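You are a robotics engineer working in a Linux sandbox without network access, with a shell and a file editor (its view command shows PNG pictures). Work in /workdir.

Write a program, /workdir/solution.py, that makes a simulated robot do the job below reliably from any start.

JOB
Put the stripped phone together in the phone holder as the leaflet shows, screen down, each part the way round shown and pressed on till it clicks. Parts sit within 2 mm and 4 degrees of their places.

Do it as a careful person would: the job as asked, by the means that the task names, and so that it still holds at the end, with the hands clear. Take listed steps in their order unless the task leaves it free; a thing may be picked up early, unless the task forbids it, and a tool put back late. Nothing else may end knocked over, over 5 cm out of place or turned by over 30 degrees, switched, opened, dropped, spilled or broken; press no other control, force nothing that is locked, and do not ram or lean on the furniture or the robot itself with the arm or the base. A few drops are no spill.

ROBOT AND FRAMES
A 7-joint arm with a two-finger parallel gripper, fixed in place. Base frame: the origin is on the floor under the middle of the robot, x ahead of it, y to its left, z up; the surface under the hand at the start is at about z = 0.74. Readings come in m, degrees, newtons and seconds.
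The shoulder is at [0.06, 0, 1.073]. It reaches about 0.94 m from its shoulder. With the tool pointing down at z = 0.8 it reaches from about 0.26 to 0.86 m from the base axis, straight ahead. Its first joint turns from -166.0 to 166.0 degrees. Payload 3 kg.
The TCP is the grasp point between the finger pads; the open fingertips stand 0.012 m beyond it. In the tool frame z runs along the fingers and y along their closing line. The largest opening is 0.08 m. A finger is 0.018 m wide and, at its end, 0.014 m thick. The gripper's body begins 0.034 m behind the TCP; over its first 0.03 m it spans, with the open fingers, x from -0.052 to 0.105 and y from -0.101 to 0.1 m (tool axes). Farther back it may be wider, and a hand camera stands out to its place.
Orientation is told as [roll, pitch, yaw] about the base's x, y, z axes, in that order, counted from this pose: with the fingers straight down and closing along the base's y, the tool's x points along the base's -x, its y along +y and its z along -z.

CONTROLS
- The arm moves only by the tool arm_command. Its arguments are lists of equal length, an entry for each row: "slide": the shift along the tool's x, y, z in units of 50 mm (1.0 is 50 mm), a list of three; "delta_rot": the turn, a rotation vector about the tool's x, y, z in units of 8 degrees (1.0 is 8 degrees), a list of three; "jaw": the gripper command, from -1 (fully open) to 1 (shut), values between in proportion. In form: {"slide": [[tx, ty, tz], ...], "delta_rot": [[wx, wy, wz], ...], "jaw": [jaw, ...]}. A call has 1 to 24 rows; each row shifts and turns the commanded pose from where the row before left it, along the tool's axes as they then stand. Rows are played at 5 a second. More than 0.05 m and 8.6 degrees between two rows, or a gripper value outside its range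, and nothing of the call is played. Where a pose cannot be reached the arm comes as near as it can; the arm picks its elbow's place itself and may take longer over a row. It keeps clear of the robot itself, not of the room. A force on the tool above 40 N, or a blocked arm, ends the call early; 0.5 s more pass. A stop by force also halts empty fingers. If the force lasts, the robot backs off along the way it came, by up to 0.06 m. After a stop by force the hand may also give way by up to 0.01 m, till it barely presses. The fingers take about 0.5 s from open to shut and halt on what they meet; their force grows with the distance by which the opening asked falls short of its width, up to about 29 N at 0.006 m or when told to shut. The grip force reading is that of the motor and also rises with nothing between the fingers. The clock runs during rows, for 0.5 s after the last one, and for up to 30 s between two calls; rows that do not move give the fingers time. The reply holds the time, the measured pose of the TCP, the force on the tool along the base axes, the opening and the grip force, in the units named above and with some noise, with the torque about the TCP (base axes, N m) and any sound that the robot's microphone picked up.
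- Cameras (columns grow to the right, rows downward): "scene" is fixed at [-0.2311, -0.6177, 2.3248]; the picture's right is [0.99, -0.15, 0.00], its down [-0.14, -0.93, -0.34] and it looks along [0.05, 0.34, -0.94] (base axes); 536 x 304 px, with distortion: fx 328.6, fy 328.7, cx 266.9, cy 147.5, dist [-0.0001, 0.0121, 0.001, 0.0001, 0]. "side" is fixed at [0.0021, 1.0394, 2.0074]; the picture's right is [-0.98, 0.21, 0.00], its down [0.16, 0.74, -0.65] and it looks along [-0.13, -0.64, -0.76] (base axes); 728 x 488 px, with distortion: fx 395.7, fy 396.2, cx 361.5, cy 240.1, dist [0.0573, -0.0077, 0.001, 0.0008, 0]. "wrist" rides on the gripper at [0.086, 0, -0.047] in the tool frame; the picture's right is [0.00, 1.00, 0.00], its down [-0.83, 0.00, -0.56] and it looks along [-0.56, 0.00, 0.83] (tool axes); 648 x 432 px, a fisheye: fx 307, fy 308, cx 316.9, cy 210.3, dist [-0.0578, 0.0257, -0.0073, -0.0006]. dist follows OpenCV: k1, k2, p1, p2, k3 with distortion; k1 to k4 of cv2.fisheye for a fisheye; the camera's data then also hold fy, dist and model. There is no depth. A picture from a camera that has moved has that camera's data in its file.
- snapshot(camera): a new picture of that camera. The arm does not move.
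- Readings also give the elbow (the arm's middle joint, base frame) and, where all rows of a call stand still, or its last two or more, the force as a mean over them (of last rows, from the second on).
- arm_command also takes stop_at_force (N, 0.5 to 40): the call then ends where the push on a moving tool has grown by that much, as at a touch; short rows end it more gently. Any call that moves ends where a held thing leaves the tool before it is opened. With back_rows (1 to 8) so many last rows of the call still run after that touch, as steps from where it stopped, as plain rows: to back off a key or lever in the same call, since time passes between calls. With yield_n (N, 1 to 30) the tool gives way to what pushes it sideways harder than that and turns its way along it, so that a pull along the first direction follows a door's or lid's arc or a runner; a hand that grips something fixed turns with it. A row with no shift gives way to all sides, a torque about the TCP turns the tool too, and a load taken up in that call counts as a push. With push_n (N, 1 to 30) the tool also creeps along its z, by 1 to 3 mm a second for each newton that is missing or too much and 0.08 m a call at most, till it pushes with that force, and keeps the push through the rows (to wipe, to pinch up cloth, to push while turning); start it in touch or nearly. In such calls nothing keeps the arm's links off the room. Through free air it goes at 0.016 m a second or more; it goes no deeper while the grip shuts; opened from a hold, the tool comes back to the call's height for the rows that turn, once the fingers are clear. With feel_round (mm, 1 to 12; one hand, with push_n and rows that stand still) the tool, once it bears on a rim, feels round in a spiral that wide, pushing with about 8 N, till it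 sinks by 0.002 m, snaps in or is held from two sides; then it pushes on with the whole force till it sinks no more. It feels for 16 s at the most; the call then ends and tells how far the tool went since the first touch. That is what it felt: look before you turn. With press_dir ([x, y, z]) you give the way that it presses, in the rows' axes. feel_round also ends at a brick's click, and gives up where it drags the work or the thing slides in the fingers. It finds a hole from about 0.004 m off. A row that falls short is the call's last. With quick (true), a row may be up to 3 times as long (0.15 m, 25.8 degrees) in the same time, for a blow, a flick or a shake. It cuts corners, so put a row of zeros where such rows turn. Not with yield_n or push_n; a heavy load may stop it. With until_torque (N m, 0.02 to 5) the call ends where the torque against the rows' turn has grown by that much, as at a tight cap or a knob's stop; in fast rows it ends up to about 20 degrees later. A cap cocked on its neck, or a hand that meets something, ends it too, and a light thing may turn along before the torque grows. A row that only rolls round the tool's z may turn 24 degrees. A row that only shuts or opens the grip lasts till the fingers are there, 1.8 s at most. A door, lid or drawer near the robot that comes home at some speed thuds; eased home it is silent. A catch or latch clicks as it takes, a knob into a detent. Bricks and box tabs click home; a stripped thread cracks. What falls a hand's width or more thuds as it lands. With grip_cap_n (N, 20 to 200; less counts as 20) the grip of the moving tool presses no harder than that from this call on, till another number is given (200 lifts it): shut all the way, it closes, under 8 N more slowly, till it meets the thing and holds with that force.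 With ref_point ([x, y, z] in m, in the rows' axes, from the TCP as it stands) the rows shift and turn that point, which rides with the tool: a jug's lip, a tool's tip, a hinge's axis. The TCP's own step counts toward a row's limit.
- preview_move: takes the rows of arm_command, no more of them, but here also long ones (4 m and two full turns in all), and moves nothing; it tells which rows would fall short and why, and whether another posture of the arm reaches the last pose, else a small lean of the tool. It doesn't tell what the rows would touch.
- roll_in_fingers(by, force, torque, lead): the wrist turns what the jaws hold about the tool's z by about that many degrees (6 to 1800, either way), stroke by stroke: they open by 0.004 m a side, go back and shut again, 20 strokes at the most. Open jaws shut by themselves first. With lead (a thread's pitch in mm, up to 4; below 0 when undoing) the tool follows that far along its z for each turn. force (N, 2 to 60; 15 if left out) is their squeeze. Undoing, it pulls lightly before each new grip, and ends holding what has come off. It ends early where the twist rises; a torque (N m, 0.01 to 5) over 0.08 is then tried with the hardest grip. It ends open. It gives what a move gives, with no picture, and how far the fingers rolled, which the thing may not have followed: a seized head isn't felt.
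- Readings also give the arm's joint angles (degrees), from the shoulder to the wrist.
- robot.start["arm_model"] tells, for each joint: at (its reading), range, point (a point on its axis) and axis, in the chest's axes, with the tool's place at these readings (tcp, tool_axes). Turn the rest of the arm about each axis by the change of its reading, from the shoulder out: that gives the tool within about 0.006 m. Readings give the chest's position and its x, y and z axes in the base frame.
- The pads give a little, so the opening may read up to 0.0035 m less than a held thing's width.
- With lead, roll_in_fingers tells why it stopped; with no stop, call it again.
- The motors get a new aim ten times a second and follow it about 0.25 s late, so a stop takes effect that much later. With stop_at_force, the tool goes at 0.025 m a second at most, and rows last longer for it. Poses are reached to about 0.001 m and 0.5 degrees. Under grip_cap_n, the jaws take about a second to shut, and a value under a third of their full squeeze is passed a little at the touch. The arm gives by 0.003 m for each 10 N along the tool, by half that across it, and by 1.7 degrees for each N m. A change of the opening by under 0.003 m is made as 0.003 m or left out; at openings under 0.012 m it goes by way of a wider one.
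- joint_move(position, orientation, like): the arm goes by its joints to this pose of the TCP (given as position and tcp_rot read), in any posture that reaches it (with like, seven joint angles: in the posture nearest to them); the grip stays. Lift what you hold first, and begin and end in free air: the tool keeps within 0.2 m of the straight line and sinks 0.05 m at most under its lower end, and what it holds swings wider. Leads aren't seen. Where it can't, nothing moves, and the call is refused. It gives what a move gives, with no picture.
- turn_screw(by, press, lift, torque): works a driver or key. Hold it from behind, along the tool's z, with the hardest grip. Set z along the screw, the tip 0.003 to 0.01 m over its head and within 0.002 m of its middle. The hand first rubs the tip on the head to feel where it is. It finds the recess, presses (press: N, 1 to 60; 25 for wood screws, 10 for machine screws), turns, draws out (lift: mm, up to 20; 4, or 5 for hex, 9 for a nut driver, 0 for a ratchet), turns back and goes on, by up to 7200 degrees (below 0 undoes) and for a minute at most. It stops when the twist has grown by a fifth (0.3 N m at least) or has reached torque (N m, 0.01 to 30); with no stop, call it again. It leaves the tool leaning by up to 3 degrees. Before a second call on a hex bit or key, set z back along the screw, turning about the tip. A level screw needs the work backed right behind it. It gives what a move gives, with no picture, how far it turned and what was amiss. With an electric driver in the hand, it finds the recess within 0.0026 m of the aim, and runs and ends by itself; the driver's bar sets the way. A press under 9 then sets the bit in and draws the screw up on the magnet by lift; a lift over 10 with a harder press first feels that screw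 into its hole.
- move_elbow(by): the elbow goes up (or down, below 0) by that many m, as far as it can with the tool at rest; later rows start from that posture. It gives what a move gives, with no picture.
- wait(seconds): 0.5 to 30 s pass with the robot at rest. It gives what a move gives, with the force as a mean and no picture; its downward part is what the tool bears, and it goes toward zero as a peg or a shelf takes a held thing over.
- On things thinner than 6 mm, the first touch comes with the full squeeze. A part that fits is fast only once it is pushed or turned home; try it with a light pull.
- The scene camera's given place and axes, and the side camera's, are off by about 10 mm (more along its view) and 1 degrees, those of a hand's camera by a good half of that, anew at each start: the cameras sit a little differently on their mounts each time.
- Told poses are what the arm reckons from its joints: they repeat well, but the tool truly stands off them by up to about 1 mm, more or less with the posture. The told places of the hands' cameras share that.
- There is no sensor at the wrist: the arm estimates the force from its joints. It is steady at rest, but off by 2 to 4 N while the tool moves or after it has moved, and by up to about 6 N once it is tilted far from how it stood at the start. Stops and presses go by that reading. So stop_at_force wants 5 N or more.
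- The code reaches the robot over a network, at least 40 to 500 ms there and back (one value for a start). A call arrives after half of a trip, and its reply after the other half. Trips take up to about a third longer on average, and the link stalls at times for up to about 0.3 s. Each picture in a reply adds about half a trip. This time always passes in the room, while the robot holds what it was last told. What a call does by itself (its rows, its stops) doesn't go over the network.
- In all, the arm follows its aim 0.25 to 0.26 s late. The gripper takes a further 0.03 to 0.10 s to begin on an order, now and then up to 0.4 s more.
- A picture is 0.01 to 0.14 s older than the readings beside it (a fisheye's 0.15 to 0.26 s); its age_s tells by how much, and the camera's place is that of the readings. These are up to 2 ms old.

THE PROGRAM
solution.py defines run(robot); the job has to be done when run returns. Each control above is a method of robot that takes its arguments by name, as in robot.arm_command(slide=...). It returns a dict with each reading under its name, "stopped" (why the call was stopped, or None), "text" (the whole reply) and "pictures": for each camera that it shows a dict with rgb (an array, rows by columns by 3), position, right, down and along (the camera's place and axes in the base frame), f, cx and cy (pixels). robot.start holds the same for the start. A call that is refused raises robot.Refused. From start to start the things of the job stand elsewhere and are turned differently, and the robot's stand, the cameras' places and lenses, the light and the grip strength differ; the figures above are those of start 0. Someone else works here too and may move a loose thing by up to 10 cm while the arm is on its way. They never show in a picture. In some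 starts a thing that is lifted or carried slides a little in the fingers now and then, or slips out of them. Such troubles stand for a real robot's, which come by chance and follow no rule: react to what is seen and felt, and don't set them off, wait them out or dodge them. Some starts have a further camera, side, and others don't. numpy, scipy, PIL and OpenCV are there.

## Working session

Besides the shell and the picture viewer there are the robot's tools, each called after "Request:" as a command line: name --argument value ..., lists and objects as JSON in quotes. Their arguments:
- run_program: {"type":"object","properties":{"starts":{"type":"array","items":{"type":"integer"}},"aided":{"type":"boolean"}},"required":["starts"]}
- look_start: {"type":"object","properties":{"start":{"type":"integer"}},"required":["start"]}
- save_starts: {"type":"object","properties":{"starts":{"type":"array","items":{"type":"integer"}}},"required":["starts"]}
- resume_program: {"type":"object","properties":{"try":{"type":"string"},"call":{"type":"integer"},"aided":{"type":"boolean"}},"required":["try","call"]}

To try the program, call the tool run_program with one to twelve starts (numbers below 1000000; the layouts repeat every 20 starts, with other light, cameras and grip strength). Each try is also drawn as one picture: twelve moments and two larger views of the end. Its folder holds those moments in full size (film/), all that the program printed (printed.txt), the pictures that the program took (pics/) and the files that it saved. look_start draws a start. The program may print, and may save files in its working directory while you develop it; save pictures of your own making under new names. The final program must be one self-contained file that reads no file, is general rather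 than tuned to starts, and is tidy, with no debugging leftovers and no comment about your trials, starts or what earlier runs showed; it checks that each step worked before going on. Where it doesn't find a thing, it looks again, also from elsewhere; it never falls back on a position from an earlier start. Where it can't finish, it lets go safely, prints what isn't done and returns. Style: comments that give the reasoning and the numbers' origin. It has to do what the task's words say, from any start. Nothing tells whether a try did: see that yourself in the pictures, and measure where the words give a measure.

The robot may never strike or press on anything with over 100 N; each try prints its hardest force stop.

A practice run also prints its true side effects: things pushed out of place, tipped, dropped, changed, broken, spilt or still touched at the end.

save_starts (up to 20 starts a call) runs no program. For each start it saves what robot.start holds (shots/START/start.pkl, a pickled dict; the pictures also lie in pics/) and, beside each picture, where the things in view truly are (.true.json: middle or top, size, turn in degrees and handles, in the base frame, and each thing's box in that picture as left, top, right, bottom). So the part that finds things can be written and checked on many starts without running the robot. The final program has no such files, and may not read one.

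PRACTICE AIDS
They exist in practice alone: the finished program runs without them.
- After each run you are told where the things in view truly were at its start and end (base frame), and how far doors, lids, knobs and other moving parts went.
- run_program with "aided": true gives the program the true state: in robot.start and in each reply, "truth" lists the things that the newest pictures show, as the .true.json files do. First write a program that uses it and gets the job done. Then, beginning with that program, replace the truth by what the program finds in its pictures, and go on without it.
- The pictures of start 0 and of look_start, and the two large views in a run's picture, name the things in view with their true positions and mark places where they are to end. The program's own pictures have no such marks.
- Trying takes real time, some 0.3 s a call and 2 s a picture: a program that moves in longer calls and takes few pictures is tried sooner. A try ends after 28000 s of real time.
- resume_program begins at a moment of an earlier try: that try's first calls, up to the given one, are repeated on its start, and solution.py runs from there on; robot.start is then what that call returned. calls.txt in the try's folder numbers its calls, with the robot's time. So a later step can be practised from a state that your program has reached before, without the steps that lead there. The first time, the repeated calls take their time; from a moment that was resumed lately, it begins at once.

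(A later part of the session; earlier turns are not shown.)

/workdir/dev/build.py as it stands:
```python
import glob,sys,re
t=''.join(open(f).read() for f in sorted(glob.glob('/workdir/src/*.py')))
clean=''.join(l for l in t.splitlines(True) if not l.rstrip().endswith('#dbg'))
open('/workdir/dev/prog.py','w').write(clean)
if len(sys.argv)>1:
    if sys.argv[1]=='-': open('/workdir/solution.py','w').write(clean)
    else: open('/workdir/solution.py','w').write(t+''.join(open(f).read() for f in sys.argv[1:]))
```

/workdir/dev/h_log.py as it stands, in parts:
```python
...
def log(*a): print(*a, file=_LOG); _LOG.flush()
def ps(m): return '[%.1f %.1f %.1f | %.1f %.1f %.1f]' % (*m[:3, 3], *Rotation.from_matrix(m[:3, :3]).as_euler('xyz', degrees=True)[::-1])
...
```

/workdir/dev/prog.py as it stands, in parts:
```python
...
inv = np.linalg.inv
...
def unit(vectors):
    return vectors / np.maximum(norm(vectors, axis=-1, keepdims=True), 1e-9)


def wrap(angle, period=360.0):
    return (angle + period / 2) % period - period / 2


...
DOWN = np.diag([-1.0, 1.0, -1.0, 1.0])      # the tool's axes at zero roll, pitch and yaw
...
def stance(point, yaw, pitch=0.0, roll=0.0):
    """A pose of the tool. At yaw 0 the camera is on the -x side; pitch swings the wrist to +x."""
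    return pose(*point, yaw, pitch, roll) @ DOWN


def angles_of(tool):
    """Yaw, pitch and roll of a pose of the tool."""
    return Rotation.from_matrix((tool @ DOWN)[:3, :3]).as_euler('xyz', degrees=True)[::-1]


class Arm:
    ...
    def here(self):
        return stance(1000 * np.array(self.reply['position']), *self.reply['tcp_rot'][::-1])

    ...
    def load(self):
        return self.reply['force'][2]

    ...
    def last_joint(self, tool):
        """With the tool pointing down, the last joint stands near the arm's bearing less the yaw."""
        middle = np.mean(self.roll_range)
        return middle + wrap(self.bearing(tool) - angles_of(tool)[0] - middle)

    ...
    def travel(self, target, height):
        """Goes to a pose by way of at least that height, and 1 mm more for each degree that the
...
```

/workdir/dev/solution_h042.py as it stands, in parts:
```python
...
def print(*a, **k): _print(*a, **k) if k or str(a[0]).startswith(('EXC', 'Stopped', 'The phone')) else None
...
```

Request:
run_program --starts '[400,401,402,403,404,405,406,407,408,409,410,411]'

```text
start 400: the program ran to its end; ended at 856 s after 518 calls; force stops 0; side effects: none; picture: runs/046_start400/film.png
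truly, at the start (base frame, m): phone frame middle [0.456, -0.368, 0.754], turned -65.0 degrees; coin motor middle [0.449, 0.208, 0.753], turned -88.0 degrees; grilled earpiece middle [0.451, 0.166, 0.753], turned -88.0 degrees; headphone module middle [0.452, 0.124, 0.753], turned -88.0 degrees; phone main board middle [0.532, 0.193, 0.753], turned -88.0 degrees; square camera middle [0.454, 0.082, 0.754], turned -88.0 degrees; narrow charging board middle [0.535, 0.108, 0.753], turned -88.0 degrees; inner cover middle [0.624, 0.191, 0.753], turned -88.0 degrees; long loudspeaker middle [0.627, 0.111, 0.754], turned -88.0 degrees; flat battery middle [0.539, -0.329, 0.754], turned -65.0 degrees; phone back shell middle [0.622, -0.29, 0.755], turned -65.0 degrees; small parts rest middle [0.543, 0.148, 0.748], turned -88.0 degrees; small plug middle [0.553, 0.285, 0.744], turned -90.0 degrees; charging lead middle [0.454, 0.335, 0.742]; phone leaflet middle [0.849, -0.094, 0.873], turned -93.0 degrees; blue phone middle [0.696, 0.33, 0.769], turned -90.0 degrees
truly, at the end (base frame, m): phone frame middle [0.578, -0.085, 0.76], turned -90.0 degrees; phone main board middle [0.578, -0.055, 0.762], turned -89.0 degrees; square camera middle [0.578, -0.049, 0.765], turned -90.0 degrees; narrow charging board middle [0.578, -0.138, 0.763], turned -91.0 degrees; inner cover middle [0.578, -0.047, 0.765], turned -89.0 degrees; long loudspeaker middle [0.578, -0.138, 0.764], turned -90.0 degrees; flat battery middle [0.578, -0.101, 0.763], turned -90.0 degrees; phone back shell middle [0.578, -0.085, 0.764], turned -90.0 degrees; phone leaflet middle [0.849, -0.094, 0.873], turned -93.0 degrees; small parts rest middle [0.543, 0.148, 0.748], turned -88.0 degrees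; large parts rest middle [0.539, -0.329, 0.749], turned -65.0 degrees; small plug middle [0.553, 0.285, 0.744], turned -90.0 degrees; worn thumb stick middle [0.648, -0.495, 0.753], turned -90.0 degrees; blue phone middle [0.696, 0.33, 0.769], turned -90.0 degrees
The phone is put together.

start 401: the program ran to its end; ended at 963 s after 521 calls; force stops 0; side effects: none; picture: runs/046_start401/film.png
truly, at the start (base frame, m): phone frame middle [0.553, 0.176, 0.754], turned -36.0 degrees; coin motor middle [0.199, 0.578, 0.753], turned -50.0 degrees; grilled earpiece middle [0.226, 0.546, 0.753], turned -50.0 degrees; headphone module middle [0.253, 0.513, 0.753], turned -50.0 degrees; phone main board middle [0.273, 0.617, 0.753], turned -50.0 degrees; square camera middle [0.279, 0.481, 0.754], turned -50.0 degrees; narrow charging board middle [0.328, 0.551, 0.753], turned -50.0 degrees; inner cover middle [0.347, 0.672, 0.753], turned -50.0 degrees; long loudspeaker middle [0.398, 0.61, 0.754], turned -50.0 degrees; flat battery middle [0.607, 0.25, 0.754], turned -36.0 degrees; phone back shell middle [0.662, 0.324, 0.755], turned -36.0 degrees; small parts rest middle [0.31, 0.588, 0.748], turned -50.0 degrees; small plug middle [0.189, 0.663, 0.744], turned -45.0 degrees; charging lead middle [0.084, 0.628, 0.742]; large plug middle [0.119, 0.735, 0.744], turned -45.0 degrees
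truly, at the end (base frame, m): phone frame middle [0.469, 0.42, 0.76], turned -45.0 degrees; phone main board middle [0.448, 0.441, 0.762], turned -45.0 degrees; square camera middle [0.443, 0.445, 0.765], turned -46.0 degrees; narrow charging board middle [0.506, 0.383, 0.763], turned -45.0 degrees; inner cover middle [0.442, 0.446, 0.765], turned -45.0 degrees; long loudspeaker middle [0.506, 0.382, 0.764], turned -45.0 degrees; flat battery middle [0.48, 0.409, 0.763], turned -45.0 degrees; phone back shell middle [0.469, 0.42, 0.764], turned -45.0 degrees; large parts rest middle [0.607, 0.25, 0.749], turned -36.0 degrees; small parts rest middle [0.31, 0.588, 0.748], turned -50.0 degrees; phone leaflet middle [0.733, 0.58, 0.873], turned -58.0 degrees; small plug middle [0.189, 0.663, 0.744], turned -45.0 degrees; worn thumb stick middle [0.808, 0.179, 0.753], turned -45.0 degrees; blue phone middle [0.259, 0.796, 0.769], turned -45.0 degrees
The phone is put together.

start 402: the program ran to its end; ended at 985 s after 567 calls; force stops 0; side effects: none; picture: runs/046_start402/film.png
truly, at the start (base frame, m): phone frame middle [0.503, 0.145, 0.754], turned -65.0 degrees; coin motor middle [0.171, 0.481, 0.753], turned -34.0 degrees; grilled earpiece middle [0.206, 0.457, 0.753], turned -34.0 degrees; headphone module middle [0.24, 0.434, 0.753], turned -34.0 degrees; phone main board middle [0.232, 0.539, 0.753], turned -34.0 degrees; square camera middle [0.275, 0.41, 0.754], turned -34.0 degrees; narrow charging board middle [0.303, 0.49, 0.753], turned -34.0 degrees; inner cover middle [0.289, 0.612, 0.753], turned -34.0 degrees; long loudspeaker middle [0.355, 0.566, 0.754], turned -34.0 degrees; flat battery middle [0.587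, 0.184, 0.754], turned -65.0 degrees; phone back shell middle [0.67, 0.222, 0.755], turned -65.0 degrees; large parts rest middle [0.587, 0.184, 0.749], turned -65.0 degrees; small parts rest middle [0.275, 0.521, 0.748], turned -34.0 degrees; phone leaflet middle [0.67, 0.531, 0.873], turned -36.0 degrees
truly, at the end (base frame, m): phone frame middle [0.433, 0.385, 0.76], turned -45.0 degrees; phone main board middle [0.412, 0.406, 0.762], turned -44.0 degrees; square camera middle [0.408, 0.41, 0.765], turned -45.0 degrees; narrow charging board middle [0.471, 0.347, 0.763], turned -45.0 degrees; inner cover middle [0.407, 0.411, 0.765], turned -44.0 degrees; long loudspeaker middle [0.471, 0.347, 0.764], turned -45.0 degrees; flat battery middle [0.444, 0.374, 0.763], turned -45.0 degrees; phone back shell middle [0.433, 0.385, 0.764], turned -45.0 degrees; small parts rest middle [0.275, 0.521, 0.748], turned -34.0 degrees; phone leaflet middle [0.67, 0.531, 0.873], turned -36.0 degrees; large parts rest middle [0.587, 0.184, 0.749], turned -65.0 degrees; small plug middle [0.154, 0.628, 0.744], turned -45.0 degrees; worn thumb stick middle [0.773, 0.144, 0.753], turned -45.0 degrees; blue phone middle [0.223, 0.761, 0.769], turned -45.0 degrees
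battery: the arm stopped: stopped in row 19: the held thing left the tool; the commanded pose is now the measured one
battery: it has to be taken anew
The phone is put together.

start 403: the program ran to its end; ended at 931 s after 524 calls; force stops 0; side effects: none; picture: runs/046_start403/film.png
truly, at the start (base frame, m): phone frame middle [0.57, 0.145, 0.754], turned -44.0 degrees; grilled earpiece middle [0.269, 0.454, 0.753], turned -35.0 degrees; headphone module middle [0.304, 0.43, 0.753], turned -35.0 degrees; phone main board middle [0.297, 0.535, 0.753], turned -35.0 degrees; square camera middle [0.338, 0.406, 0.754], turned -35.0 degrees; narrow charging board middle [0.366, 0.486, 0.753], turned -35.0 degrees; inner cover middle [0.353, 0.608, 0.753], turned -35.0 degrees; long loudspeaker middle [0.419, 0.561, 0.754], turned -35.0 degrees; flat battery middle [0.634, 0.211, 0.754], turned -44.0 degrees; phone back shell middle [0.698, 0.276, 0.755], turned -44.0 degrees; large parts rest middle [0.634, 0.211, 0.749], turned -44.0 degrees; worn thumb stick middle [0.844, 0.144, 0.753], turned -45.0 degrees
truly, at the end (base frame, m): phone frame middle [0.504, 0.384, 0.76], turned -45.0 degrees; phone main board middle [0.483, 0.405, 0.762], turned -45.0 degrees; square camera middle [0.479, 0.41, 0.765], turned -45.0 degrees; narrow charging board middle [0.542, 0.347, 0.763], turned -44.0 degrees; inner cover middle [0.478, 0.411, 0.765], turned -45.0 degrees; long loudspeaker middle [0.542, 0.347, 0.764], turned -45.0 degrees; flat battery middle [0.515, 0.373, 0.763], turned -45.0 degrees; phone back shell middle [0.504, 0.384, 0.764], turned -45.0 degrees; large parts rest middle [0.634, 0.211, 0.749], turned -44.0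 degrees; phone leaflet middle [0.727, 0.522, 0.873], turned -44.0 degrees; small parts rest middle [0.339, 0.517, 0.748], turned -35.0 degrees; small plug middle [0.225, 0.628, 0.744], turned -45.0 degrees; worn thumb stick middle [0.844, 0.144, 0.753], turned -45.0 degrees; blue phone middle [0.294, 0.761, 0.769], turned -45.0 degrees
The phone is put together.

start 404: the program ran to its end; ended at 819 s after 506 calls; force stops 0; side effects: none; picture: runs/046_start404/film.png
truly, at the start (base frame, m): phone frame middle [0.58, 0.124, 0.754], turned -54.0 degrees; coin motor middle [0.227, 0.443, 0.753], turned -33.0 degrees; grilled earpiece middle [0.262, 0.42, 0.753], turned -33.0 degrees; headphone module middle [0.297, 0.397, 0.753], turned -33.0 degrees; phone main board middle [0.287, 0.502, 0.753], turned -33.0 degrees; square camera middle [0.332, 0.374, 0.754], turned -33.0 degrees; narrow charging board middle [0.358, 0.456, 0.753], turned -33.0 degrees; inner cover middle [0.341, 0.577, 0.753], turned -33.0 degrees; long loudspeaker middle [0.408, 0.533, 0.754], turned -33.0 degrees; flat battery middle [0.654, 0.178, 0.754], turned -54.0 degrees; phone back shell middle [0.729, 0.232, 0.755], turned -54.0 degrees; large parts rest middle [0.654, 0.178, 0.749], turned -54.0 degrees
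truly, at the end (base frame, m): phone frame middle [0.505, 0.384, 0.76], turned -45.0 degrees; phone main board middle [0.483, 0.405, 0.762], turned -45.0 degrees; square camera middle [0.479, 0.41, 0.765], turned -46.0 degrees; narrow charging board middle [0.542, 0.347, 0.763], turned -44.0 degrees; inner cover middle [0.478, 0.411, 0.765], turned -45.0 degrees; long loudspeaker middle [0.542, 0.347, 0.764], turned -45.0 degrees; flat battery middle [0.516, 0.373, 0.763], turned -45.0 degrees; phone back shell middle [0.505, 0.384, 0.764], turned -45.0 degrees; small parts rest middle [0.33, 0.486, 0.748], turned -33.0 degrees; large parts rest middle [0.654, 0.178, 0.749], turned -54.0 degrees; phone leaflet middle [0.695, 0.639, 0.873], turned -36.0 degrees; small plug middle [0.225, 0.628, 0.744], turned -45.0 degrees; worn thumb stick middle [0.844, 0.144, 0.753], turned -45.0 degrees; blue phone middle [0.294, 0.761, 0.769], turned -45.0 degrees
The phone is put together.

start 405: the program ran to its end; ended at 806 s after 500 calls; force stops 0; side effects: none; picture: runs/046_start405/film.png
truly, at the start (base frame, m): phone frame middle [0.542, 0.262, 0.754], turned -68.0 degrees; coin motor middle [0.234, 0.641, 0.753], turned -57.0 degrees; grilled earpiece middle [0.257, 0.606, 0.753], turned -57.0 degrees; headphone module middle [0.279, 0.571, 0.753], turned -57.0 degrees; phone main board middle [0.312, 0.671, 0.753], turned -57.0 degrees; square camera middle [0.302, 0.536, 0.754], turned -57.0 degrees; narrow charging board middle [0.359, 0.599, 0.753], turned -57.0 degrees; inner cover middle [0.392, 0.717, 0.753], turned -57.0 degrees; long loudspeaker middle [0.436, 0.649, 0.754], turned -57.0 degrees; flat battery middle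 [0.627, 0.297, 0.754], turned -68.0 degrees; phone back shell middle [0.712, 0.331, 0.755], turned -68.0 degrees; large parts rest middle [0.627, 0.297, 0.749], turned -68.0 degrees
truly, at the end (base frame, m): phone frame middle [0.469, 0.49, 0.76], turned -45.0 degrees; phone main board middle [0.448, 0.512, 0.762], turned -44.0 degrees; square camera middle [0.443, 0.516, 0.765], turned -45.0 degrees; narrow charging board middle [0.506, 0.453, 0.763], turned -44.0 degrees; inner cover middle [0.442, 0.517, 0.765], turned -44.0 degrees; long loudspeaker middle [0.506, 0.453, 0.764], turned -45.0 degrees; flat battery middle [0.48, 0.48, 0.763], turned -45.0 degrees; phone back shell middle [0.469, 0.49, 0.764], turned -45.0 degrees; small parts rest middle [0.345, 0.638, 0.748], turned -57.0 degrees; large parts rest middle [0.627, 0.297, 0.749], turned -68.0 degrees; phone leaflet middle [0.699, 0.706, 0.873], turned -55.0 degrees; small plug middle [0.189, 0.734, 0.744], turned -45.0 degrees; worn thumb stick middle [0.808, 0.25, 0.753], turned -45.0 degrees; blue phone middle [0.258, 0.867, 0.769], turned -45.0 degrees
The phone is put together.

start 406: the program ran to its end; ended at 964 s after 514 calls; force stops 0; side effects: none; picture: runs/046_start406/film.png
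truly, at the start (base frame, m): phone frame middle [0.458, 0.148, 0.754], turned -45.0 degrees; phone main board middle [0.235, 0.537, 0.753], turned -52.0 degrees; narrow charging board middle [0.288, 0.47, 0.753], turned -52.0 degrees; inner cover middle [0.31, 0.59, 0.753], turned -52.0 degrees; long loudspeaker middle [0.36, 0.527, 0.754], turned -52.0 degrees; flat battery middle [0.523, 0.213, 0.754], turned -45.0 degrees; phone back shell middle [0.587, 0.279, 0.755], turned -45.0 degrees; large parts rest middle [0.523, 0.213, 0.749], turned -45.0 degrees; worn thumb stick middle [0.773, 0.144, 0.753], turned -45.0 degrees; worn thumb stick middle [0.819, 0.098, 0.753], turned -45.0 degrees; new thumb stick middle [0.875, -0.033, 0.766], turned -45.0 degrees
truly, at the end (base frame, m): phone frame middle [0.433, 0.385, 0.76], turned -45.0 degrees; phone main board middle [0.412, 0.406, 0.762], turned -44.0 degrees; square camera middle [0.407, 0.41, 0.764], turned -45.0 degrees; narrow charging board middle [0.471, 0.347, 0.763], turned -45.0 degrees; inner cover middle [0.407, 0.411, 0.765], turned -45.0 degrees; long loudspeaker middle [0.471, 0.347, 0.764], turned -45.0 degrees; flat battery middle [0.444, 0.374, 0.763], turned -45.0 degrees; phone back shell middle [0.433, 0.385, 0.764], turned -45.0 degrees; large parts rest middle [0.523, 0.213, 0.749], turned -45.0 degrees; small parts rest middle [0.271, 0.507, 0.748], turned -52.0 degrees; phone leaflet middle [0.576, 0.649, 0.873], turned -37.0 degrees; small plug middle [0.154, 0.628, 0.744], turned -45.0 degrees; worn thumb stick middle [0.773, 0.144, 0.753], turned -45.0 degrees; blue phone middle [0.223, 0.761, 0.769], turned -45.0 degrees
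The phone is put together.

start 407: the program ran to its end; ended at 876 s after 501 calls; force stops 0; side effects: none; picture: runs/046_start407/film.png
truly, at the start (base frame, m): phone frame middle [0.572, 0.125, 0.754], turned -47.0 degrees; coin motor middle [0.197, 0.508, 0.753], turned -51.0 degrees; grilled earpiece middle [0.224, 0.476, 0.753], turned -51.0 degrees; headphone module middle [0.25, 0.443, 0.753], turned -51.0 degrees; phone main board middle [0.272, 0.546, 0.753], turned -51.0 degrees; square camera middle [0.277, 0.411, 0.754], turned -51.0 degrees; narrow charging board middle [0.326, 0.481, 0.753], turned -51.0 degrees; inner cover middle [0.346, 0.601, 0.753], turned -51.0 degrees; long loudspeaker middle [0.397, 0.539, 0.754], turned -51.0 degrees; flat battery middle [0.639, 0.188, 0.754], turned -47.0 degrees; phone back shell middle [0.706, 0.251, 0.755], turned -47.0 degrees; small parts rest middle [0.308, 0.518, 0.748], turned -51.0 degrees; small plug middle [0.189, 0.592, 0.744], turned -45.0 degrees; phone leaflet middle [0.696, 0.571, 0.873], turned -36.0 degrees; blue phone middle [0.259, 0.725, 0.769], turned -45.0 degrees; charging lead middle [0.084, 0.558, 0.742]
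truly, at the end (base frame, m): phone frame middle [0.469, 0.349, 0.76], turned -45.0 degrees; phone main board middle [0.448, 0.37, 0.762], turned -45.0 degrees; square camera middle [0.443, 0.374, 0.765], turned -46.0 degrees; narrow charging board middle [0.506, 0.312, 0.763], turned -46.0 degrees; inner cover middle [0.442, 0.375, 0.765], turned -45.0 degrees; long loudspeaker middle [0.507, 0.311, 0.764], turned -45.0 degrees; flat battery middle [0.48, 0.338, 0.763], turned -45.0 degrees; phone back shell middle [0.469, 0.349, 0.764], turned -45.0 degrees; large parts rest middle [0.639, 0.188, 0.749], turned -47.0 degrees; small parts rest middle [0.308, 0.518, 0.748], turned -51.0 degrees; phone leaflet middle [0.696, 0.571, 0.873], turned -36.0 degrees; small plug middle [0.189, 0.592, 0.744], turned -45.0 degrees; worn thumb stick middle [0.808, 0.108, 0.753], turned -45.0 degrees; blue phone middle [0.259, 0.725, 0.769], turned -45.0 degrees
The phone is put together.

start 408: the program ran to its end; ended at 1425 s after 740 calls; force stops 0; side effects: none; picture: runs/046_start408/film.png
truly, at the start (base frame, m): phone frame middle [0.542, 0.022, 0.754], turned -56.0 degrees; coin motor middle [0.204, 0.425, 0.753], turned -42.0 degrees; grilled earpiece middle [0.235, 0.397, 0.753], turned -42.0 degrees; headphone module middle [0.266, 0.369, 0.753], turned -42.0 degrees; phone main board middle [0.272, 0.474, 0.753], turned -42.0 degrees; square camera middle [0.297, 0.341, 0.754], turned -42.0 degrees; narrow charging board middle [0.335, 0.417, 0.753], turned -42.0 degrees; inner cover middle [0.338, 0.539, 0.753], turned -42.0 degrees; long loudspeaker middle [0.397, 0.485, 0.754], turned -42.0 degrees; flat battery middle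 [0.618, 0.073, 0.754], turned -56.0 degrees; phone back shell middle [0.695, 0.125, 0.755], turned -56.0 degrees; small parts rest middle [0.312, 0.451, 0.748], turned -42.0 degrees; small plug middle [0.189, 0.522, 0.744], turned -45.0 degrees; charging lead middle [0.084, 0.487, 0.742]; blue phone middle [0.259, 0.655, 0.769], turned -45.0 degrees; large plug middle [0.119, 0.593, 0.744], turned -45.0 degrees
truly, at the end (base frame, m): phone frame middle [0.469, 0.278, 0.76], turned -45.0 degrees; phone main board middle [0.448, 0.299, 0.762], turned -45.0 degrees; square camera middle [0.443, 0.304, 0.765], turned -46.0 degrees; narrow charging board middle [0.506, 0.241, 0.763], turned -45.0 degrees; inner cover middle [0.442, 0.305, 0.765], turned -45.0 degrees; long loudspeaker middle [0.397, 0.485, 0.754], turned -42.0 degrees; flat battery middle [0.618, 0.073, 0.754], turned -56.0 degrees; phone back shell middle [0.695, 0.125, 0.755], turned -56.0 degrees; small parts rest middle [0.312, 0.451, 0.748], turned -42.0 degrees; phone leaflet middle [0.671, 0.455, 0.873], turned -49.0 degrees; small plug middle [0.189, 0.522, 0.744], turned -45.0 degrees; blue phone middle [0.259, 0.655, 0.769], turned -45.0 degrees; large plug middle [0.119, 0.593, 0.744], turned -45.0 degrees; charging lead middle [0.084, 0.487, 0.742]; yellow phone middle [0.193, 0.72, 0.769], turned -45.0 degrees; small plug middle [0.076, 0.635, 0.744], turned -45.0 degrees
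inner cover: the arm stopped: stopped in row 20: the held thing left the tool; the commanded pose is now the measured one
inner cover: it has to be taken anew
inner cover: the arm stopped: stopped in row 3: the held thing left the tool; the commanded pose is now the measured one
loudspeaker: the fingers do not get down beside it
loudspeaker: row 1 steps farther than a row can; nothing moved
loudspeaker: row 1 steps farther than a row can; nothing moved
loudspeaker: the fingers do not get down beside it
loudspeaker: the fingers do not get down beside it
loudspeaker: row 1 steps farther than a row can; nothing moved
loudspeaker: row 1 steps farther than a row can; nothing moved
loudspeaker: row 1 steps farther than a row can; nothing moved
loudspeaker: row 1 steps farther than a row can; nothing moved
loudspeaker: row 1 steps farther than a row can; nothing moved
loudspeaker: row 1 steps farther than a row can; nothing moved
loudspeaker: row 1 steps farther than a row can; nothing moved
loudspeaker: row 1 steps farther than a row can; nothing moved
loudspeaker: row 1 steps farther than a row can; nothing moved
loudspeaker: row 1 steps farther than a row can; nothing moved
Stopped, since the loudspeaker could not be put in. Not put in: loudspeaker, battery, back shell.

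start 409: the program ran to its end; ended at 904 s after 553 calls; force stops 0; side effects: none; picture: runs/046_start409/film.png
truly, at the start (base frame, m): phone frame middle [0.624, 0.264, 0.754], turned -53.0 degrees; coin motor middle [0.281, 0.588, 0.753], turned -61.0 degrees; grilled earpiece middle [0.301, 0.552, 0.753], turned -61.0 degrees; headphone module middle [0.321, 0.515, 0.753], turned -61.0 degrees; phone main board middle [0.361, 0.612, 0.753], turned -61.0 degrees; square camera middle [0.341, 0.478, 0.754], turned -61.0 degrees; narrow charging board middle [0.402, 0.538, 0.753], turned -61.0 degrees; inner cover middle [0.444, 0.652, 0.753], turned -61.0 degrees; long loudspeaker middle [0.483, 0.582, 0.754], turned -61.0 degrees; flat battery middle [0.698, 0.319, 0.754], turned -53.0 degrees; phone back shell middle [0.771, 0.374, 0.755], turned -53.0 degrees; small parts rest middle [0.392, 0.578, 0.748], turned -61.0 degrees; large parts rest middle [0.698, 0.319, 0.749], turned -53.0 degrees
truly, at the end (base frame, m): phone frame middle [0.575, 0.455, 0.76], turned -45.0 degrees; phone main board middle [0.554, 0.476, 0.762], turned -45.0 degrees; square camera middle [0.549, 0.481, 0.764], turned -46.0 degrees; narrow charging board middle [0.612, 0.418, 0.763], turned -46.0 degrees; inner cover middle [0.548, 0.482, 0.765], turned -45.0 degrees; flat battery middle [0.586, 0.444, 0.763], turned -45.0 degrees; phone back shell middle [0.575, 0.455, 0.764], turned -45.0 degrees; large parts rest middle [0.698, 0.319, 0.749], turned -53.0 degrees; small parts rest middle [0.392, 0.578, 0.748], turned -61.0 degrees; phone leaflet middle [0.756, 0.715, 0.873], turned -36.0 degrees; small plug middle [0.295, 0.699, 0.744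], turned -45.0 degrees; worn thumb stick middle [0.914, 0.215, 0.753], turned -45.0 degrees; blue phone middle [0.365, 0.832, 0.769], turned -45.0 degrees
headphone module: it has to be taken anew
The phone is put together.

start 410: the program ran to its end; ended at 990 s after 559 calls; force stops 0; side effects: none; picture: runs/046_start410/film.png
truly, at the start (base frame, m): phone frame middle [0.644, 0.143, 0.754], turned -32.0 degrees; coin motor middle [0.301, 0.541, 0.753], turned -60.0 degrees; grilled earpiece middle [0.322, 0.505, 0.753], turned -60.0 degrees; headphone module middle [0.343, 0.468, 0.753], turned -60.0 degrees; phone main board middle [0.381, 0.567, 0.753], turned -60.0 degrees; square camera middle [0.364, 0.432, 0.754], turned -60.0 degrees; narrow charging board middle [0.424, 0.493, 0.753], turned -60.0 degrees; inner cover middle [0.463, 0.608, 0.753], turned -60.0 degrees; long loudspeaker middle [0.503, 0.539, 0.754], turned -60.0 degrees; flat battery middle [0.692, 0.221, 0.754], turned -32.0 degrees; phone back shell middle [0.741, 0.299, 0.755], turned -32.0 degrees; small parts rest middle [0.412, 0.533, 0.748], turned -60.0 degrees; small plug middle [0.295, 0.628, 0.744], turned -45.0 degrees; charging lead middle [0.19, 0.593, 0.742]; large plug middle [0.226, 0.699, 0.744], turned -45.0 degrees; blue phone middle [0.365, 0.761, 0.769], turned -45.0 degrees
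truly, at the end (base frame, m): phone frame middle [0.575, 0.384, 0.76], turned -45.0 degrees; phone main board middle [0.554, 0.405, 0.762], turned -44.0 degrees; square camera middle [0.549, 0.41, 0.765], turned -45.0 degrees; inner cover middle [0.548, 0.411, 0.765], turned -45.0 degrees; long loudspeaker middle [0.613, 0.347, 0.764], turned -45.0 degrees; flat battery middle [0.586, 0.373, 0.763], turned -45.0 degrees; phone back shell middle [0.575, 0.384, 0.764], turned -45.0 degrees; large parts rest middle [0.692, 0.221, 0.749], turned -32.0 degrees; small parts rest middle [0.412, 0.533, 0.748], turned -60.0 degrees; phone leaflet middle [0.85, 0.524, 0.873], turned -58.0 degrees; small plug middle [0.295, 0.628, 0.744], turned -45.0 degrees; worn thumb stick middle [0.914, 0.144, 0.753], turned -45.0 degrees; blue phone middle [0.365, 0.761, 0.769], turned -45.0 degrees
charging board: the arm stopped: stopped in row 3: the held thing left the tool; the commanded pose is now the measured one
charging board: it has to be taken anew
The phone is put together.

start 411: the program ran to its end; ended at 924 s after 473 calls; force stops 0; side effects: none; picture: runs/046_start411/film.png
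truly, at the start (base frame, m): phone frame middle [0.456, 0.183, 0.754], turned -44.0 degrees; coin motor middle [0.122, 0.486, 0.753], turned -32.0 degrees; grilled earpiece middle [0.157, 0.463, 0.753], turned -32.0 degrees; headphone module middle [0.193, 0.441, 0.753], turned -32.0 degrees; phone main board middle [0.18, 0.546, 0.753], turned -32.0 degrees; square camera middle [0.229, 0.419, 0.754], turned -32.0 degrees; narrow charging board middle [0.253, 0.501, 0.753], turned -32.0 degrees; inner cover middle [0.233, 0.621, 0.753], turned -32.0 degrees; long loudspeaker middle [0.301, 0.579, 0.754], turned -32.0 degrees; flat battery middle [0.52, 0.249, 0.754], turned -44.0 degrees; phone back shell middle [0.584, 0.316, 0.755], turned -44.0 degrees; small parts rest middle [0.224, 0.53, 0.748], turned -32.0 degrees; small plug middle [0.083, 0.628, 0.744], turned -45.0 degrees; charging lead middle [-0.022, 0.593, 0.742]; large plug middle [0.013, 0.699, 0.744], turned -45.0 degrees; blue phone middle [0.152, 0.761, 0.769], turned -45.0 degrees
truly, at the end (base frame, m): phone frame middle [0.363, 0.385, 0.76], turned -45.0 degrees; phone main board middle [0.341, 0.406, 0.762], turned -45.0 degrees; square camera middle [0.337, 0.41, 0.765], turned -46.0 degrees; narrow charging board middle [0.4, 0.347, 0.763], turned -46.0 degrees; inner cover middle [0.336, 0.411, 0.765], turned -45.0 degrees; long loudspeaker middle [0.4, 0.347, 0.764], turned -45.0 degrees; flat battery middle [0.374, 0.374, 0.763], turned -45.0 degrees; phone back shell middle [0.363, 0.385, 0.764], turned -45.0 degrees; small parts rest middle [0.224, 0.53, 0.748], turned -32.0 degrees; large parts rest middle [0.52, 0.249, 0.749], turned -44.0 degrees; phone leaflet middle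 [0.601, 0.545, 0.873], turned -44.0 degrees; small plug middle [0.083, 0.628, 0.744], turned -45.0 degrees; worn thumb stick middle [0.702, 0.144, 0.753], turned -45.0 degrees; blue phone middle [0.152, 0.761, 0.769], turned -45.0 degrees
The phone is put together.
```

```bash
cd /workdir && ls runs/046_start408/pics | tail -42 | grep png | tr '\n' ' '; tail -5 runs/046_start408/calls.txt; cat runs/046_start408/pics/$(ls runs/046_start408/pics | grep json | tail -1) | head -c 700
```

```text
718_wrist.png 720_wrist.png 722_wrist.png 725_wrist.png 733_wrist.png 735_wrist.png 737_wrist.png 740_wrist.png 748_wrist.png 750_wrist.png 753_wrist.png 763_wrist.png 765_wrist.png 768_wrist.png 774_wrist.png 777_wrist.png 779_wrist.png 782_wrist.png 791_wrist.png 793_wrist.png 796_wrist.png 724 1417.4 s snapshot
725 1418.9 s arm_command
726 1420.6 s arm_command
727 1422.9 s arm_command
728 1424.4 s arm_command
{"position": [0.3742, 0.4929, 0.9087], "right": [0.6113, 0.7914, 0.001], "down": [0.7273, -0.5623, 0.3935], "along": [0.312, -0.2398, -0.9193], "f": 307.0, "cx": 316.9, "cy": 210.3, "fy": 308.0, "dist": [-0.0578, 0.0257, -0.0073, -0.0006], "model": "fisheye", "age_s": 0.216}
```

View /workdir/runs/046_start408/film.png

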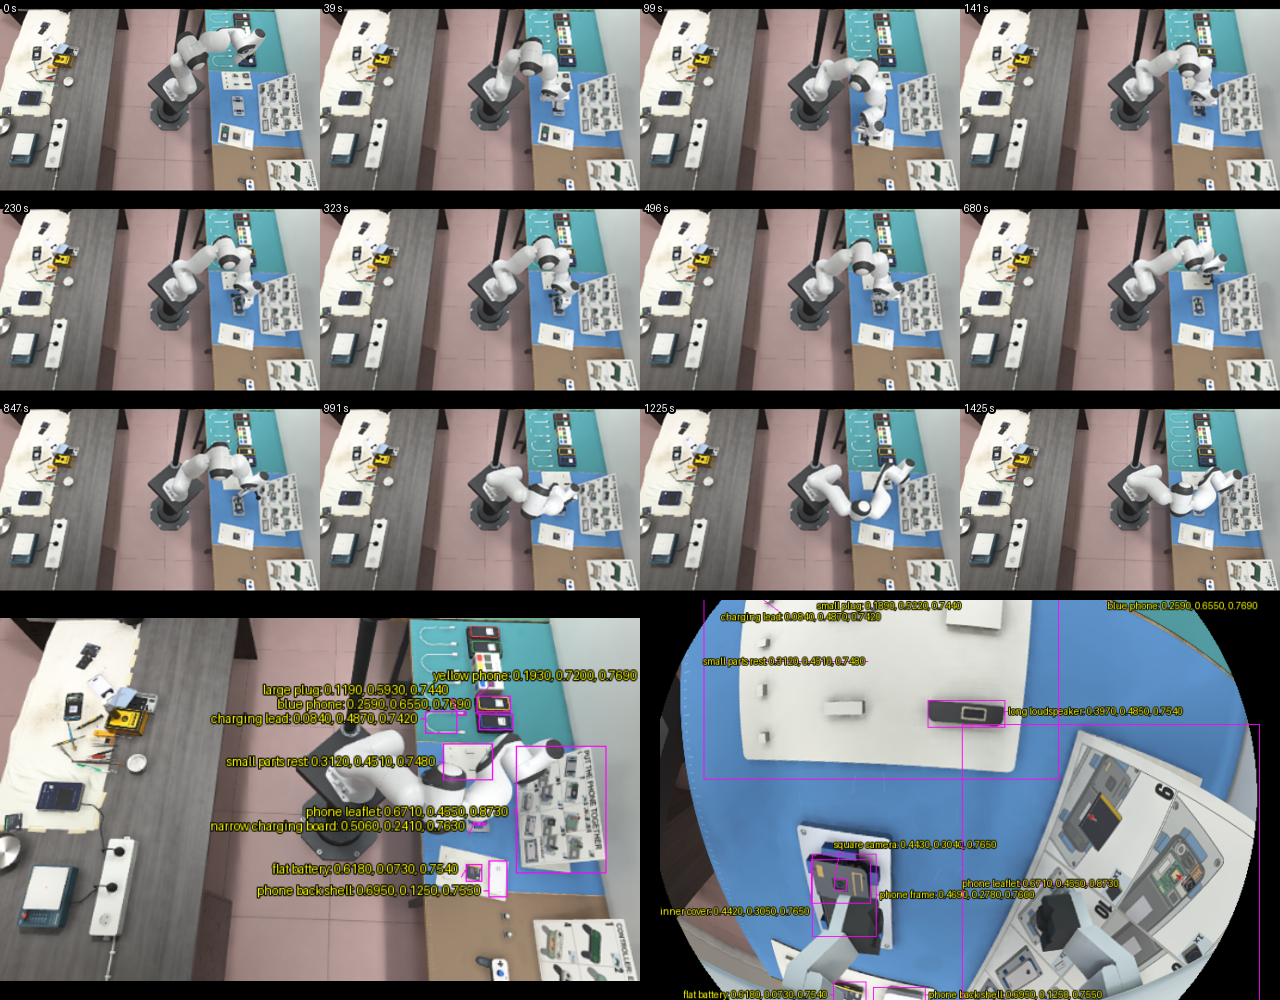

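```bash
cd /workdir && python - <<'EOF'
import json,glob,numpy as np,sys
sys.path.insert(0,'dev')
from prog import *
calls=[l.split() for l in open('runs/046_start408/calls.txt')]
snaps=[c for c in calls if c[-1]=='snapshot']
fs=sorted(glob.glob('runs/046_start408/pics/*_wrist.json'))
print(len(snaps),len(fs),fs[:2])
mount=np.eye(4); mount[:3,:3]=Rotation.from_matrix(np.column_stack([[0,1,0],[-.83,0,-.56],[-.56,0,.83]])).as_matrix(); mount[:3,3]=86,0,-47
off=len(fs)-len(snaps)
for c,f in zip(snaps,fs[off:]):
    if not 640<float(c[1])<1120: continue
    j=json.load(open(f)); m=np.eye(4); m[:3,:3]=Rotation.from_matrix(np.column_stack([j[k] for k in('right','down','along')])).as_matrix(); m[:3,3]=1000*np.array(j['position'])
    t=m@inv(mount); a=angles_of(t); b=np.degrees(np.arctan2(t[1,3],t[0,3]-60))
    print(c[0],c[1],f[-14:-11],np.round(t[:3,3]),np.round(a),'bearing %.0f last %.0f'%(b,wrap(b-a[0])))
import pickle
s=pickle.load(open(sorted(glob.glob('shots/*/start.pkl'))[0],'rb')); print(s['arm_model']['range'], s['joint angles'], s['tcp_rot'],s['position'])
EOF
```

```text
138 139 ['runs/046_start408/pics/000_wrist.json', 'runs/046_start408/pics/001_wrist.json']
342 660.1 389 [314. 562. 869.] [138.  -1.   0.] bearing 66 last -72
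344 664.5 391 [338. 539. 793.] [138.  -0.   0.] bearing 63 last -75
350 677.6 397 [337. 539. 765.] [138.  -1.  -0.] bearing 63 last -75
358 692.2 406 [404. 360. 876.] [135.  -0.   0.] bearing 46 last -89
360 698.5 408 [393. 363. 877.] [168.  -0.  -0.] bearing 47 last -121
362 704.2 410 [428. 360. 797.] [169.  -0.   0.] bearing 44 last -125
365 714.5 413 [313. 561. 868.] [138.  -0.   0.] bearing 66 last -72
368 722.9 417 [436. 344. 890.] [45. -0.  0.] bearing 42 last -2
370 736.1 419 [388. 270. 867.] [-42.  -0.   0.] bearing 40 last 82
372 744.4 421 [468. 493. 868.] [84. -0.  0.] bearing 50 last -33
374 751.9 423 [420. 257. 867.] [-17.   0.   0.] bearing 36 last 52
377 761.6 427 [425. 314. 877.] [143.  -0.   0.] bearing 41 last -102
379 769.1 429 [337. 303. 867.] [-134.   -0.   -0.] bearing 48 last -179
383 783.3 433 [468. 209. 876.] [-14.   0.   0.] bearing 27 last 41
386 795.9 436 [398. 200. 867.] [-136.   -0.    0.] bearing 31 last 167
388 801.9 439 [375. 223. 867.] [-137.   -0.   -0.] bearing 35 last 172
392 816.6 443 [445. 229. 877.] [-16.  -0.  -0.] bearing 31 last 47
394 824.8 445 [426. 352. 877.] [103.  -0.   0.] bearing 44 last -59
396 832.3 447 [393. 361. 877.] [167.  -0.  -0.] bearing 47 last -120
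398 838.7 449 [428. 359. 798.] [169.  -0.  -0.] bearing 44 last -125
401 848.7 453 [392. 368. 867.] [163.  -1.   0.] bearing 48 last -115
403 855.4 455 [424. 360. 792.] [169.  -0.  -0.] bearing 45 last -125
408 872.9 460 [413. 372. 789.] [-11. -22. -13.] bearing 47 last 57
420 897.6 473 [420. 364. 765.] [-11. -22. -13.] bearing 45 last 56
431 920.5 484 [370. 228. 867.] [135.  -0.  -0.] bearing 36 last -98
433 926.0 486 [398. 204. 793.] [135.  -0.   0.] bearing 31 last -104
436 932.6 489 [395. 207. 778.] [135.  -0.   0.] bearing 32 last -103
448 957.5 502 [395. 207. 754.] [135.  -0.  -0.] bearing 32 last -104
452 964.6 506 [442. 305. 797.] [135.  -0.  -0.] bearing 39 last -96
459 977.0 513 [442. 305. 778.] [135.  -0.  -0.] bearing 39 last -96
473 1003.4 528 [386. 469. 867.] [137.   0.   0.] bearing 55 last -82
475 1006.9 530 [399. 471. 802.] [137.  -0.  -0.] bearing 54 last -83
478 1012.0 533 [399. 471. 799.] [137.  -0.  -0.] bearing 54 last -83
500 1050.1 556 [421. 461. 867.] [-25.   0.   0.] bearing 52 last 76
502 1053.2 558 [422. 461. 867.] [-25.   0.   0.] bearing 52 last 77
504 1056.3 560 [422. 461. 866.] [-25.   0.   0.] bearing 52 last 77
507 1061.2 563 [421. 460. 863.] [-25.   1.   0.] bearing 52 last 77
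514 1071.9 571 [412. 469. 870.] [15.  1.  1.] bearing 53 last 38
516 1075.0 573 [412. 470. 870.] [18.  1.  1.] bearing 53 last 35
518 1081.1 575 [412. 470. 794.] [102.  -0.   0.] bearing 53 last -49
521 1086.3 578 [410. 471. 791.] [108.  -1.   0.] bearing 53 last -55
530 1098.5 588 [407. 472. 868.] [118.  -1.  -0.] bearing 54 last -65
532 1101.7 590 [408. 472. 868.] [119.  -1.  -0.] bearing 54 last -65
534 1104.8 593 [408. 472. 857.] [120.  -1.  -0.] bearing 54 last -67
537 1109.7 596 [406. 473. 843.] [123.  -1.  -0.] bearing 54 last -69
[[-164.0, 164.0], [-99.0, 99.0], [-164.0, 164.0], [6.0, 174.0], [-164.0, 164.0], [-33.0, 179.0], [-209.0, 119.0]] [2.3, -13.1, -14.5, 132.0, -3.8, 60.8, -10.0] [0.0, 0.0, 0.0] [0.5221, -0.1067, 1.0765]
```

```bash
cd /workdir && python - <<'EOF'
import json,glob,numpy as np,sys
sys.path.insert(0,'dev')
from prog import *
fs=sorted(glob.glob('runs/046_start408/pics/*_wrist.json'))
mount=np.eye(4); mount[:3,:3]=Rotation.from_matrix(np.column_stack([[0,1,0],[-.83,0,-.56],[-.56,0,.83]])).as_matrix(); mount[:3,3]=86,0,-47
P=[]
for f in fs[2:]:
    n=int(f[-14:-11])
    if n>535: break
    j=json.load(open(f)); m=np.eye(4); m[:3,:3]=Rotation.from_matrix(np.column_stack([j[k] for k in('right','down','along')])).as_matrix(); m[:3,3]=1000*np.array(j['position'])
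    t=m@inv(mount); P.append([n,*np.round(t[:3,3]).tolist(),*np.round(angles_of(t)).tolist()])
open('dev/h_path.py','w').write('''
PATH=%r
def swivel(arm):
    wrist = arm.here[:3, 3] - arm.hand_length * arm.here[:3, 2]
    axis = unit(wrist - arm.shoulder); e = 1000 * np.array(arm.reply['elbow']) - arm.shoulder
    left = unit(np.cross((0, 0, 1), axis)); up = np.cross(axis, left)
    return np.degrees(np.arctan2(e @ left, e @ up))
def show(arm, n):
    log(n, ps(arm.here @ DOWN), np.round(arm.reply['joint angles']), 'miss %%.0f swivel %%.0f' %% (arm.reply['joint angles'][6] - arm.last_joint(arm.here), swivel(arm)), np.round(1000*np.array(arm.reply['elbow'])))
def _run(robot):
    arm = Arm(robot); show(arm, 0)
    for n, x, y, z, yaw, pitch, roll in PATH:
        arm.travel(stance((x, y, max(z, 800)), yaw, pitch, roll), 800); show(arm, n)
    for k in range(2):
        arm.reply = robot.move_elbow(by=0.4); show(arm, 'elbow')
'''%P)
EOF
python dev/build.py dev/h_log.py dev/h_path.py
```

```text
(no output)
```

Request:
run_program --starts '[408]' --aided true

```text
start 408: the program ran to its end; ended at 269 s after 124 calls; force stops 0; side effects: none; picture: runs/047_start408/film.png
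truly, at the start (base frame, m): phone frame middle [0.542, 0.022, 0.754], turned -56.0 degrees; coin motor middle [0.204, 0.425, 0.753], turned -42.0 degrees; grilled earpiece middle [0.235, 0.397, 0.753], turned -42.0 degrees; headphone module middle [0.266, 0.369, 0.753], turned -42.0 degrees; phone main board middle [0.272, 0.474, 0.753], turned -42.0 degrees; square camera middle [0.297, 0.341, 0.754], turned -42.0 degrees; narrow charging board middle [0.335, 0.417, 0.753], turned -42.0 degrees; inner cover middle [0.338, 0.539, 0.753], turned -42.0 degrees; long loudspeaker middle [0.397, 0.485, 0.754], turned -42.0 degrees; flat battery middle [0.618, 0.073, 0.754], turned -56.0 degrees; phone back shell middle [0.695, 0.125, 0.755], turned -56.0 degrees; small parts rest middle [0.312, 0.451, 0.748], turned -42.0 degrees; small plug middle [0.189, 0.522, 0.744], turned -45.0 degrees; charging lead middle [0.084, 0.487, 0.742]; blue phone middle [0.259, 0.655, 0.769], turned -45.0 degrees; large plug middle [0.119, 0.593, 0.744], turned -45.0 degrees
truly, at the end (base frame, m): phone frame middle [0.542, 0.022, 0.754], turned -56.0 degrees; coin motor middle [0.204, 0.425, 0.753], turned -42.0 degrees; grilled earpiece middle [0.235, 0.397, 0.753], turned -42.0 degrees; headphone module middle [0.266, 0.369, 0.753], turned -42.0 degrees; phone main board middle [0.272, 0.474, 0.753], turned -42.0 degrees; square camera middle [0.297, 0.341, 0.754], turned -42.0 degrees; narrow charging board middle [0.335, 0.417, 0.753], turned -42.0 degrees; inner cover middle [0.338, 0.539, 0.753], turned -42.0 degrees; long loudspeaker middle [0.397, 0.485, 0.754], turned -42.0 degrees; flat battery middle [0.618, 0.073, 0.754], turned -56.0 degrees; phone back shell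 middle [0.695, 0.125, 0.755], turned -56.0 degrees; small parts rest middle [0.312, 0.451, 0.748], turned -42.0 degrees; small plug middle [0.189, 0.522, 0.744], turned -45.0 degrees; blue phone middle [0.259, 0.655, 0.769], turned -45.0 degrees; phone leaflet middle [0.671, 0.455, 0.873], turned -49.0 degrees; large plug middle [0.119, 0.593, 0.744], turned -45.0 degrees
```

```bash
cd /workdir && awk 'NR<=4 || (NR%8==0 && NR<60) || NR>=60' runs/047_start408/log.txt | sed -E 's/ +/ /g; s/\. / /g' | cut -c1-170
```

```text
0 [231.1 418.2 1060.5 | 0.0 0.0 0.0] [ 67 -16 1 138 0 58 68.] miss -0 swivel 0 [ 57 -5 1400.]
4 [420.1 235.5 1011.4 | 33.2 -0.2 -0.1] [ 58 -17 -25 145 -9 51 7.] miss 7 swivel -8 [ 77 -38 1397.]
6 [476.7 283.6 883.1 | 45.0 0.1 0.2] [ 59 12 -24 136 9 33 -17.] miss -6 swivel 5 [ 160 101 1367.]
9 [485.8 284.5 843.9 | -0.1 0.1 -0.2] [ 64 20 -29 134 19 30 20.] miss -13 swivel 11 [ 171 140 1346.]
22 [469.5 268.2 862.2 | 90.0 -20.0 -0.2] [ 29 11 4 143 47 22 -100.] miss -43 swivel 3 [ 179 74 1368.]
61 [542.2 23.5 800.2 | 124.2 -0.1 0.0] [ 58 33 -49 136 52 32 -158.] miss -36 swivel 29 [ 229 151 1308.]
121 [296.1 410.1 819.2 | 53.2 0.1 0.1] [128 38 -62 137 60 39 -34.] miss -41 swivel 37 [ -22 222 1298.]
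186 [431.5 315.7 799.8 | 45.0 0.0 0.3] [106 44 -60 133 65 42 -48.] miss -43 swivel 42 [ 60 259 1272.]
260 [272.2 474.0 799.5 | 137.9 0.0 0.0] [ 117 37 -47 129 51 35 -107.] miss -35 swivel 31 [ 6 237 1291.]
333 [443.0 304.0 800.4 | 134.8 0.0 0.0] [ 96 36 -51 134 55 34 -134.] miss -38 swivel 32 [ 102 232 1299.]
397 [336.6 538.5 800.4 | 138.1 -1.0 0.0] [ 109 48 -48 111 53 46 -108.] miss -33 swivel 39 [ 31 278 1241.]
413 [312.6 561.4 867.6 | 138.1 0.2 0.1] [ 115 43 -54 110 45 51 -100.] miss -28 swivel 37 [ 12 257 1269.]
417 [436.3 343.7 890.2 | 45.0 0.0 -0.2] [119 44 -77 131 57 54 -40.] miss -38 swivel 45 [ 18 243 1287.]
419 [387.9 270.0 867.3 | -41.7 -0.1 0.3] [131 54 -85 146 72 58 34.] miss -47 swivel 56 [ -49 250 1253.]
421 [469.5 492.7 867.5 | 83.9 0.1 0.2] [101 52 -60 103 54 59 -64.] miss -31 swivel 47 [ 76 284 1233.]
423 [419.1 256.9 867.0 | -16.8 0.1 0.0] [123 51 -83 143 68 56 7.] miss -46 swivel 52 [ -10 254 1265.]
427 [425.7 314.3 876.7 | 142.6 0.1 0.2] [ 112 25 -68 139 39 38 -130.] miss -28 swivel 26 [ 70 180 1345.]
429 [336.7 303.0 867.2 | -134.0 -0.1 -0.3] [ 123 3 -74 154 7 25 -184.] miss -5 swivel 3 [ 105 76 1387.]
433 [468.3 209.0 876.1 | -13.8 -0.3 0.2] [110 35 -78 142 53 44 4.] miss -37 swivel 36 [ 70 210 1323.]
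436 [398.8 200.0 866.4 | -136.0 0.1 0.0] [ 104 -6 -76 157 -13 24 -184.] miss 9 swivel -6 [ 140 9 1389.]
439 [375.3 222.6 867.8 | -137.1 0.1 0.0] [ 102 -7 -70 159 -16 25 -176.] miss 12 swivel -8 [ 138 4 1390.]
443 [445.3 229.3 876.2 | -16.2 0.2 -0.2] [100 12 -66 146 21 31 32.] miss -15 swivel 12 [ 118 107 1376.]
445 [424.8 352.4 876.1 | 102.9 0.4 0.1] [ 80 15 -34 136 14 33 -69.] miss -10 swivel 9 [ 132 135 1362.]
447 [392.9 360.6 877.1 | 167.3 0.1 -0.2] [ 73 11 -24 139 8 31 -126.] miss -6 swivel 5 [ 132 116 1370.]
449 [428.0 358.8 799.7 | 168.9 -0.1 0.0] [ 66 25 -19 133 20 24 -139.] miss -15 swivel 11 [ 168 177 1325.]
453 [392.3 368.0 866.9 | 163.0 -0.9 0.0] [ 75 13 -26 138 13 31 -125.] miss -10 swivel 7 [ 132 130 1364.]
455 [423.9 359.9 800.1 | 168.9 -0.1 0.1] [ 66 25 -19 134 20 24 -138.] miss -14 swivel 10 [ 167 176 1326.]
460 [413.3 371.8 800.1 | -10.7 -22.2 -13.2] [122 60 -63 129 48 38 40.] miss -17 swivel 57 [ -33 286 1199.]
473 [420.4 363.5 799.5 | -10.8 -21.8 -12.9] [121 59 -63 129 49 37 38.] miss -18 swivel 56 [ -26 288 1202.]
484 [369.0 228.2 866.8 | 134.9 0.1 -0.3] [101 -7 -68 159 -16 24 -87.] miss 11 swivel -7 [ 136 8 1390.]
486 [397.8 204.3 799.2 | 134.9 -0.1 0.0] [ 81 18 -41 153 43 18 -135.] miss -31 swivel 16 [ 137 147 1354.]
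489 [394.8 207.3 800.0 | 134.9 -0.1 0.0] [ 82 18 -41 154 42 18 -134.] miss -31 swivel 16 [ 135 146 1355.]
502 [394.8 207.3 800.0 | 134.9 -0.1 0.0] [ 82 18 -41 154 42 18 -134.] miss -31 swivel 16 [ 135 146 1355.]
506 [441.6 304.7 799.7 | 134.9 -0.1 0.0] [ 82 28 -38 136 41 27 -125.] miss -29 swivel 21 [ 139 197 1321.]
513 [441.8 304.6 799.9 | 135.2 0.2 0.0] [ 82 28 -39 136 40 27 -125.] miss -28 swivel 21 [ 138 197 1321.]
528 [385.6 469.4 867.5 | 137.0 0.2 0.0] [ 99 30 -44 121 31 41 -103.] miss -21 swivel 22 [ 85 214 1319.]
530 [399.2 470.8 801.4 | 137.1 -0.2 0.1] [ 92 38 -36 118 39 36 -108.] miss -26 swivel 26 [ 102 249 1280.]
533 [399.1 471.1 800.1 | 137.1 -0.2 0.1] [ 91 38 -36 118 39 36 -108.] miss -26 swivel 26 [ 103 250 1279.]
 #123 move_elbow: out of reach, approached as far as the arm can: row 1
elbow [399.0 471.6 800.6 | 137.0 0.1 0.1] [ 77 33 -22 119 22 32 -98.] miss -15 swivel 14 [ 144 224 1295.]
 #124 move_elbow: out of reach, approached as far as the arm can: row 1
elbow [398.5 471.6 799.8 | 137.0 0.1 0.1] [ 65 32 -10 120 10 30 -90.] miss -7 swivel 7 [ 172 206 1300.]
calls 124 time 140
```

```bash
cd /workdir && cat > dev/h_el.py <<'EOF'

def swivel(arm):
    wrist = arm.here[:3, 3] - arm.hand_length * arm.here[:3, 2]
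    axis = unit(wrist - arm.shoulder); e = 1000 * np.array(arm.reply['elbow']) - arm.shoulder
    left = unit(np.cross((0, 0, 1), axis)); up = np.cross(axis, left)
    return np.degrees(np.arctan2(e @ left, e @ up))
def show(arm, n):
    print(n, ps(arm.here @ DOWN), np.round(arm.reply['joint angles']), 'miss %.0f swivel %.0f' % (arm.reply['joint angles'][6] - arm.last_joint(arm.here), swivel(arm)), np.round(1000*np.array(arm.reply['elbow'])), arm.reply['stopped'], flush=True)
def _run(robot):
    arm = Arm(robot); show(arm, 0)
    for k in range(6):
        arm.reply = robot.move_elbow(by=0.3); show(arm, 'elbow')
EOF
python dev/build.py dev/h_log.py dev/h_el.py; sed -n '408,431p' runs/046_start408/calls.txt | tr '\n' ';'
```

```text
408 872.9 s snapshot;409 874.9 s arm_command;410 877.2 s arm_command;411 879.5 s arm_command;412 881.8 s arm_command;413 884.1 s arm_command;414 886.4 s arm_command;415 888.6 s arm_command;416 890.9 s arm_command;417 893.2 s arm_command;418 894.5 s arm_command;419 897.2 s arm_command;420 897.6 s snapshot;421 899.5 s arm_command;422 900.9 s arm_command;423 902.6 s arm_command;424 906.4 s arm_command;425 907.9 s arm_command;426 909.1 s arm_command;427 911.5 s arm_command;428 912.9 s arm_command;429 918.5 s arm_command;430 920.1 s arm_command;431 920.5 s snapshot;
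```

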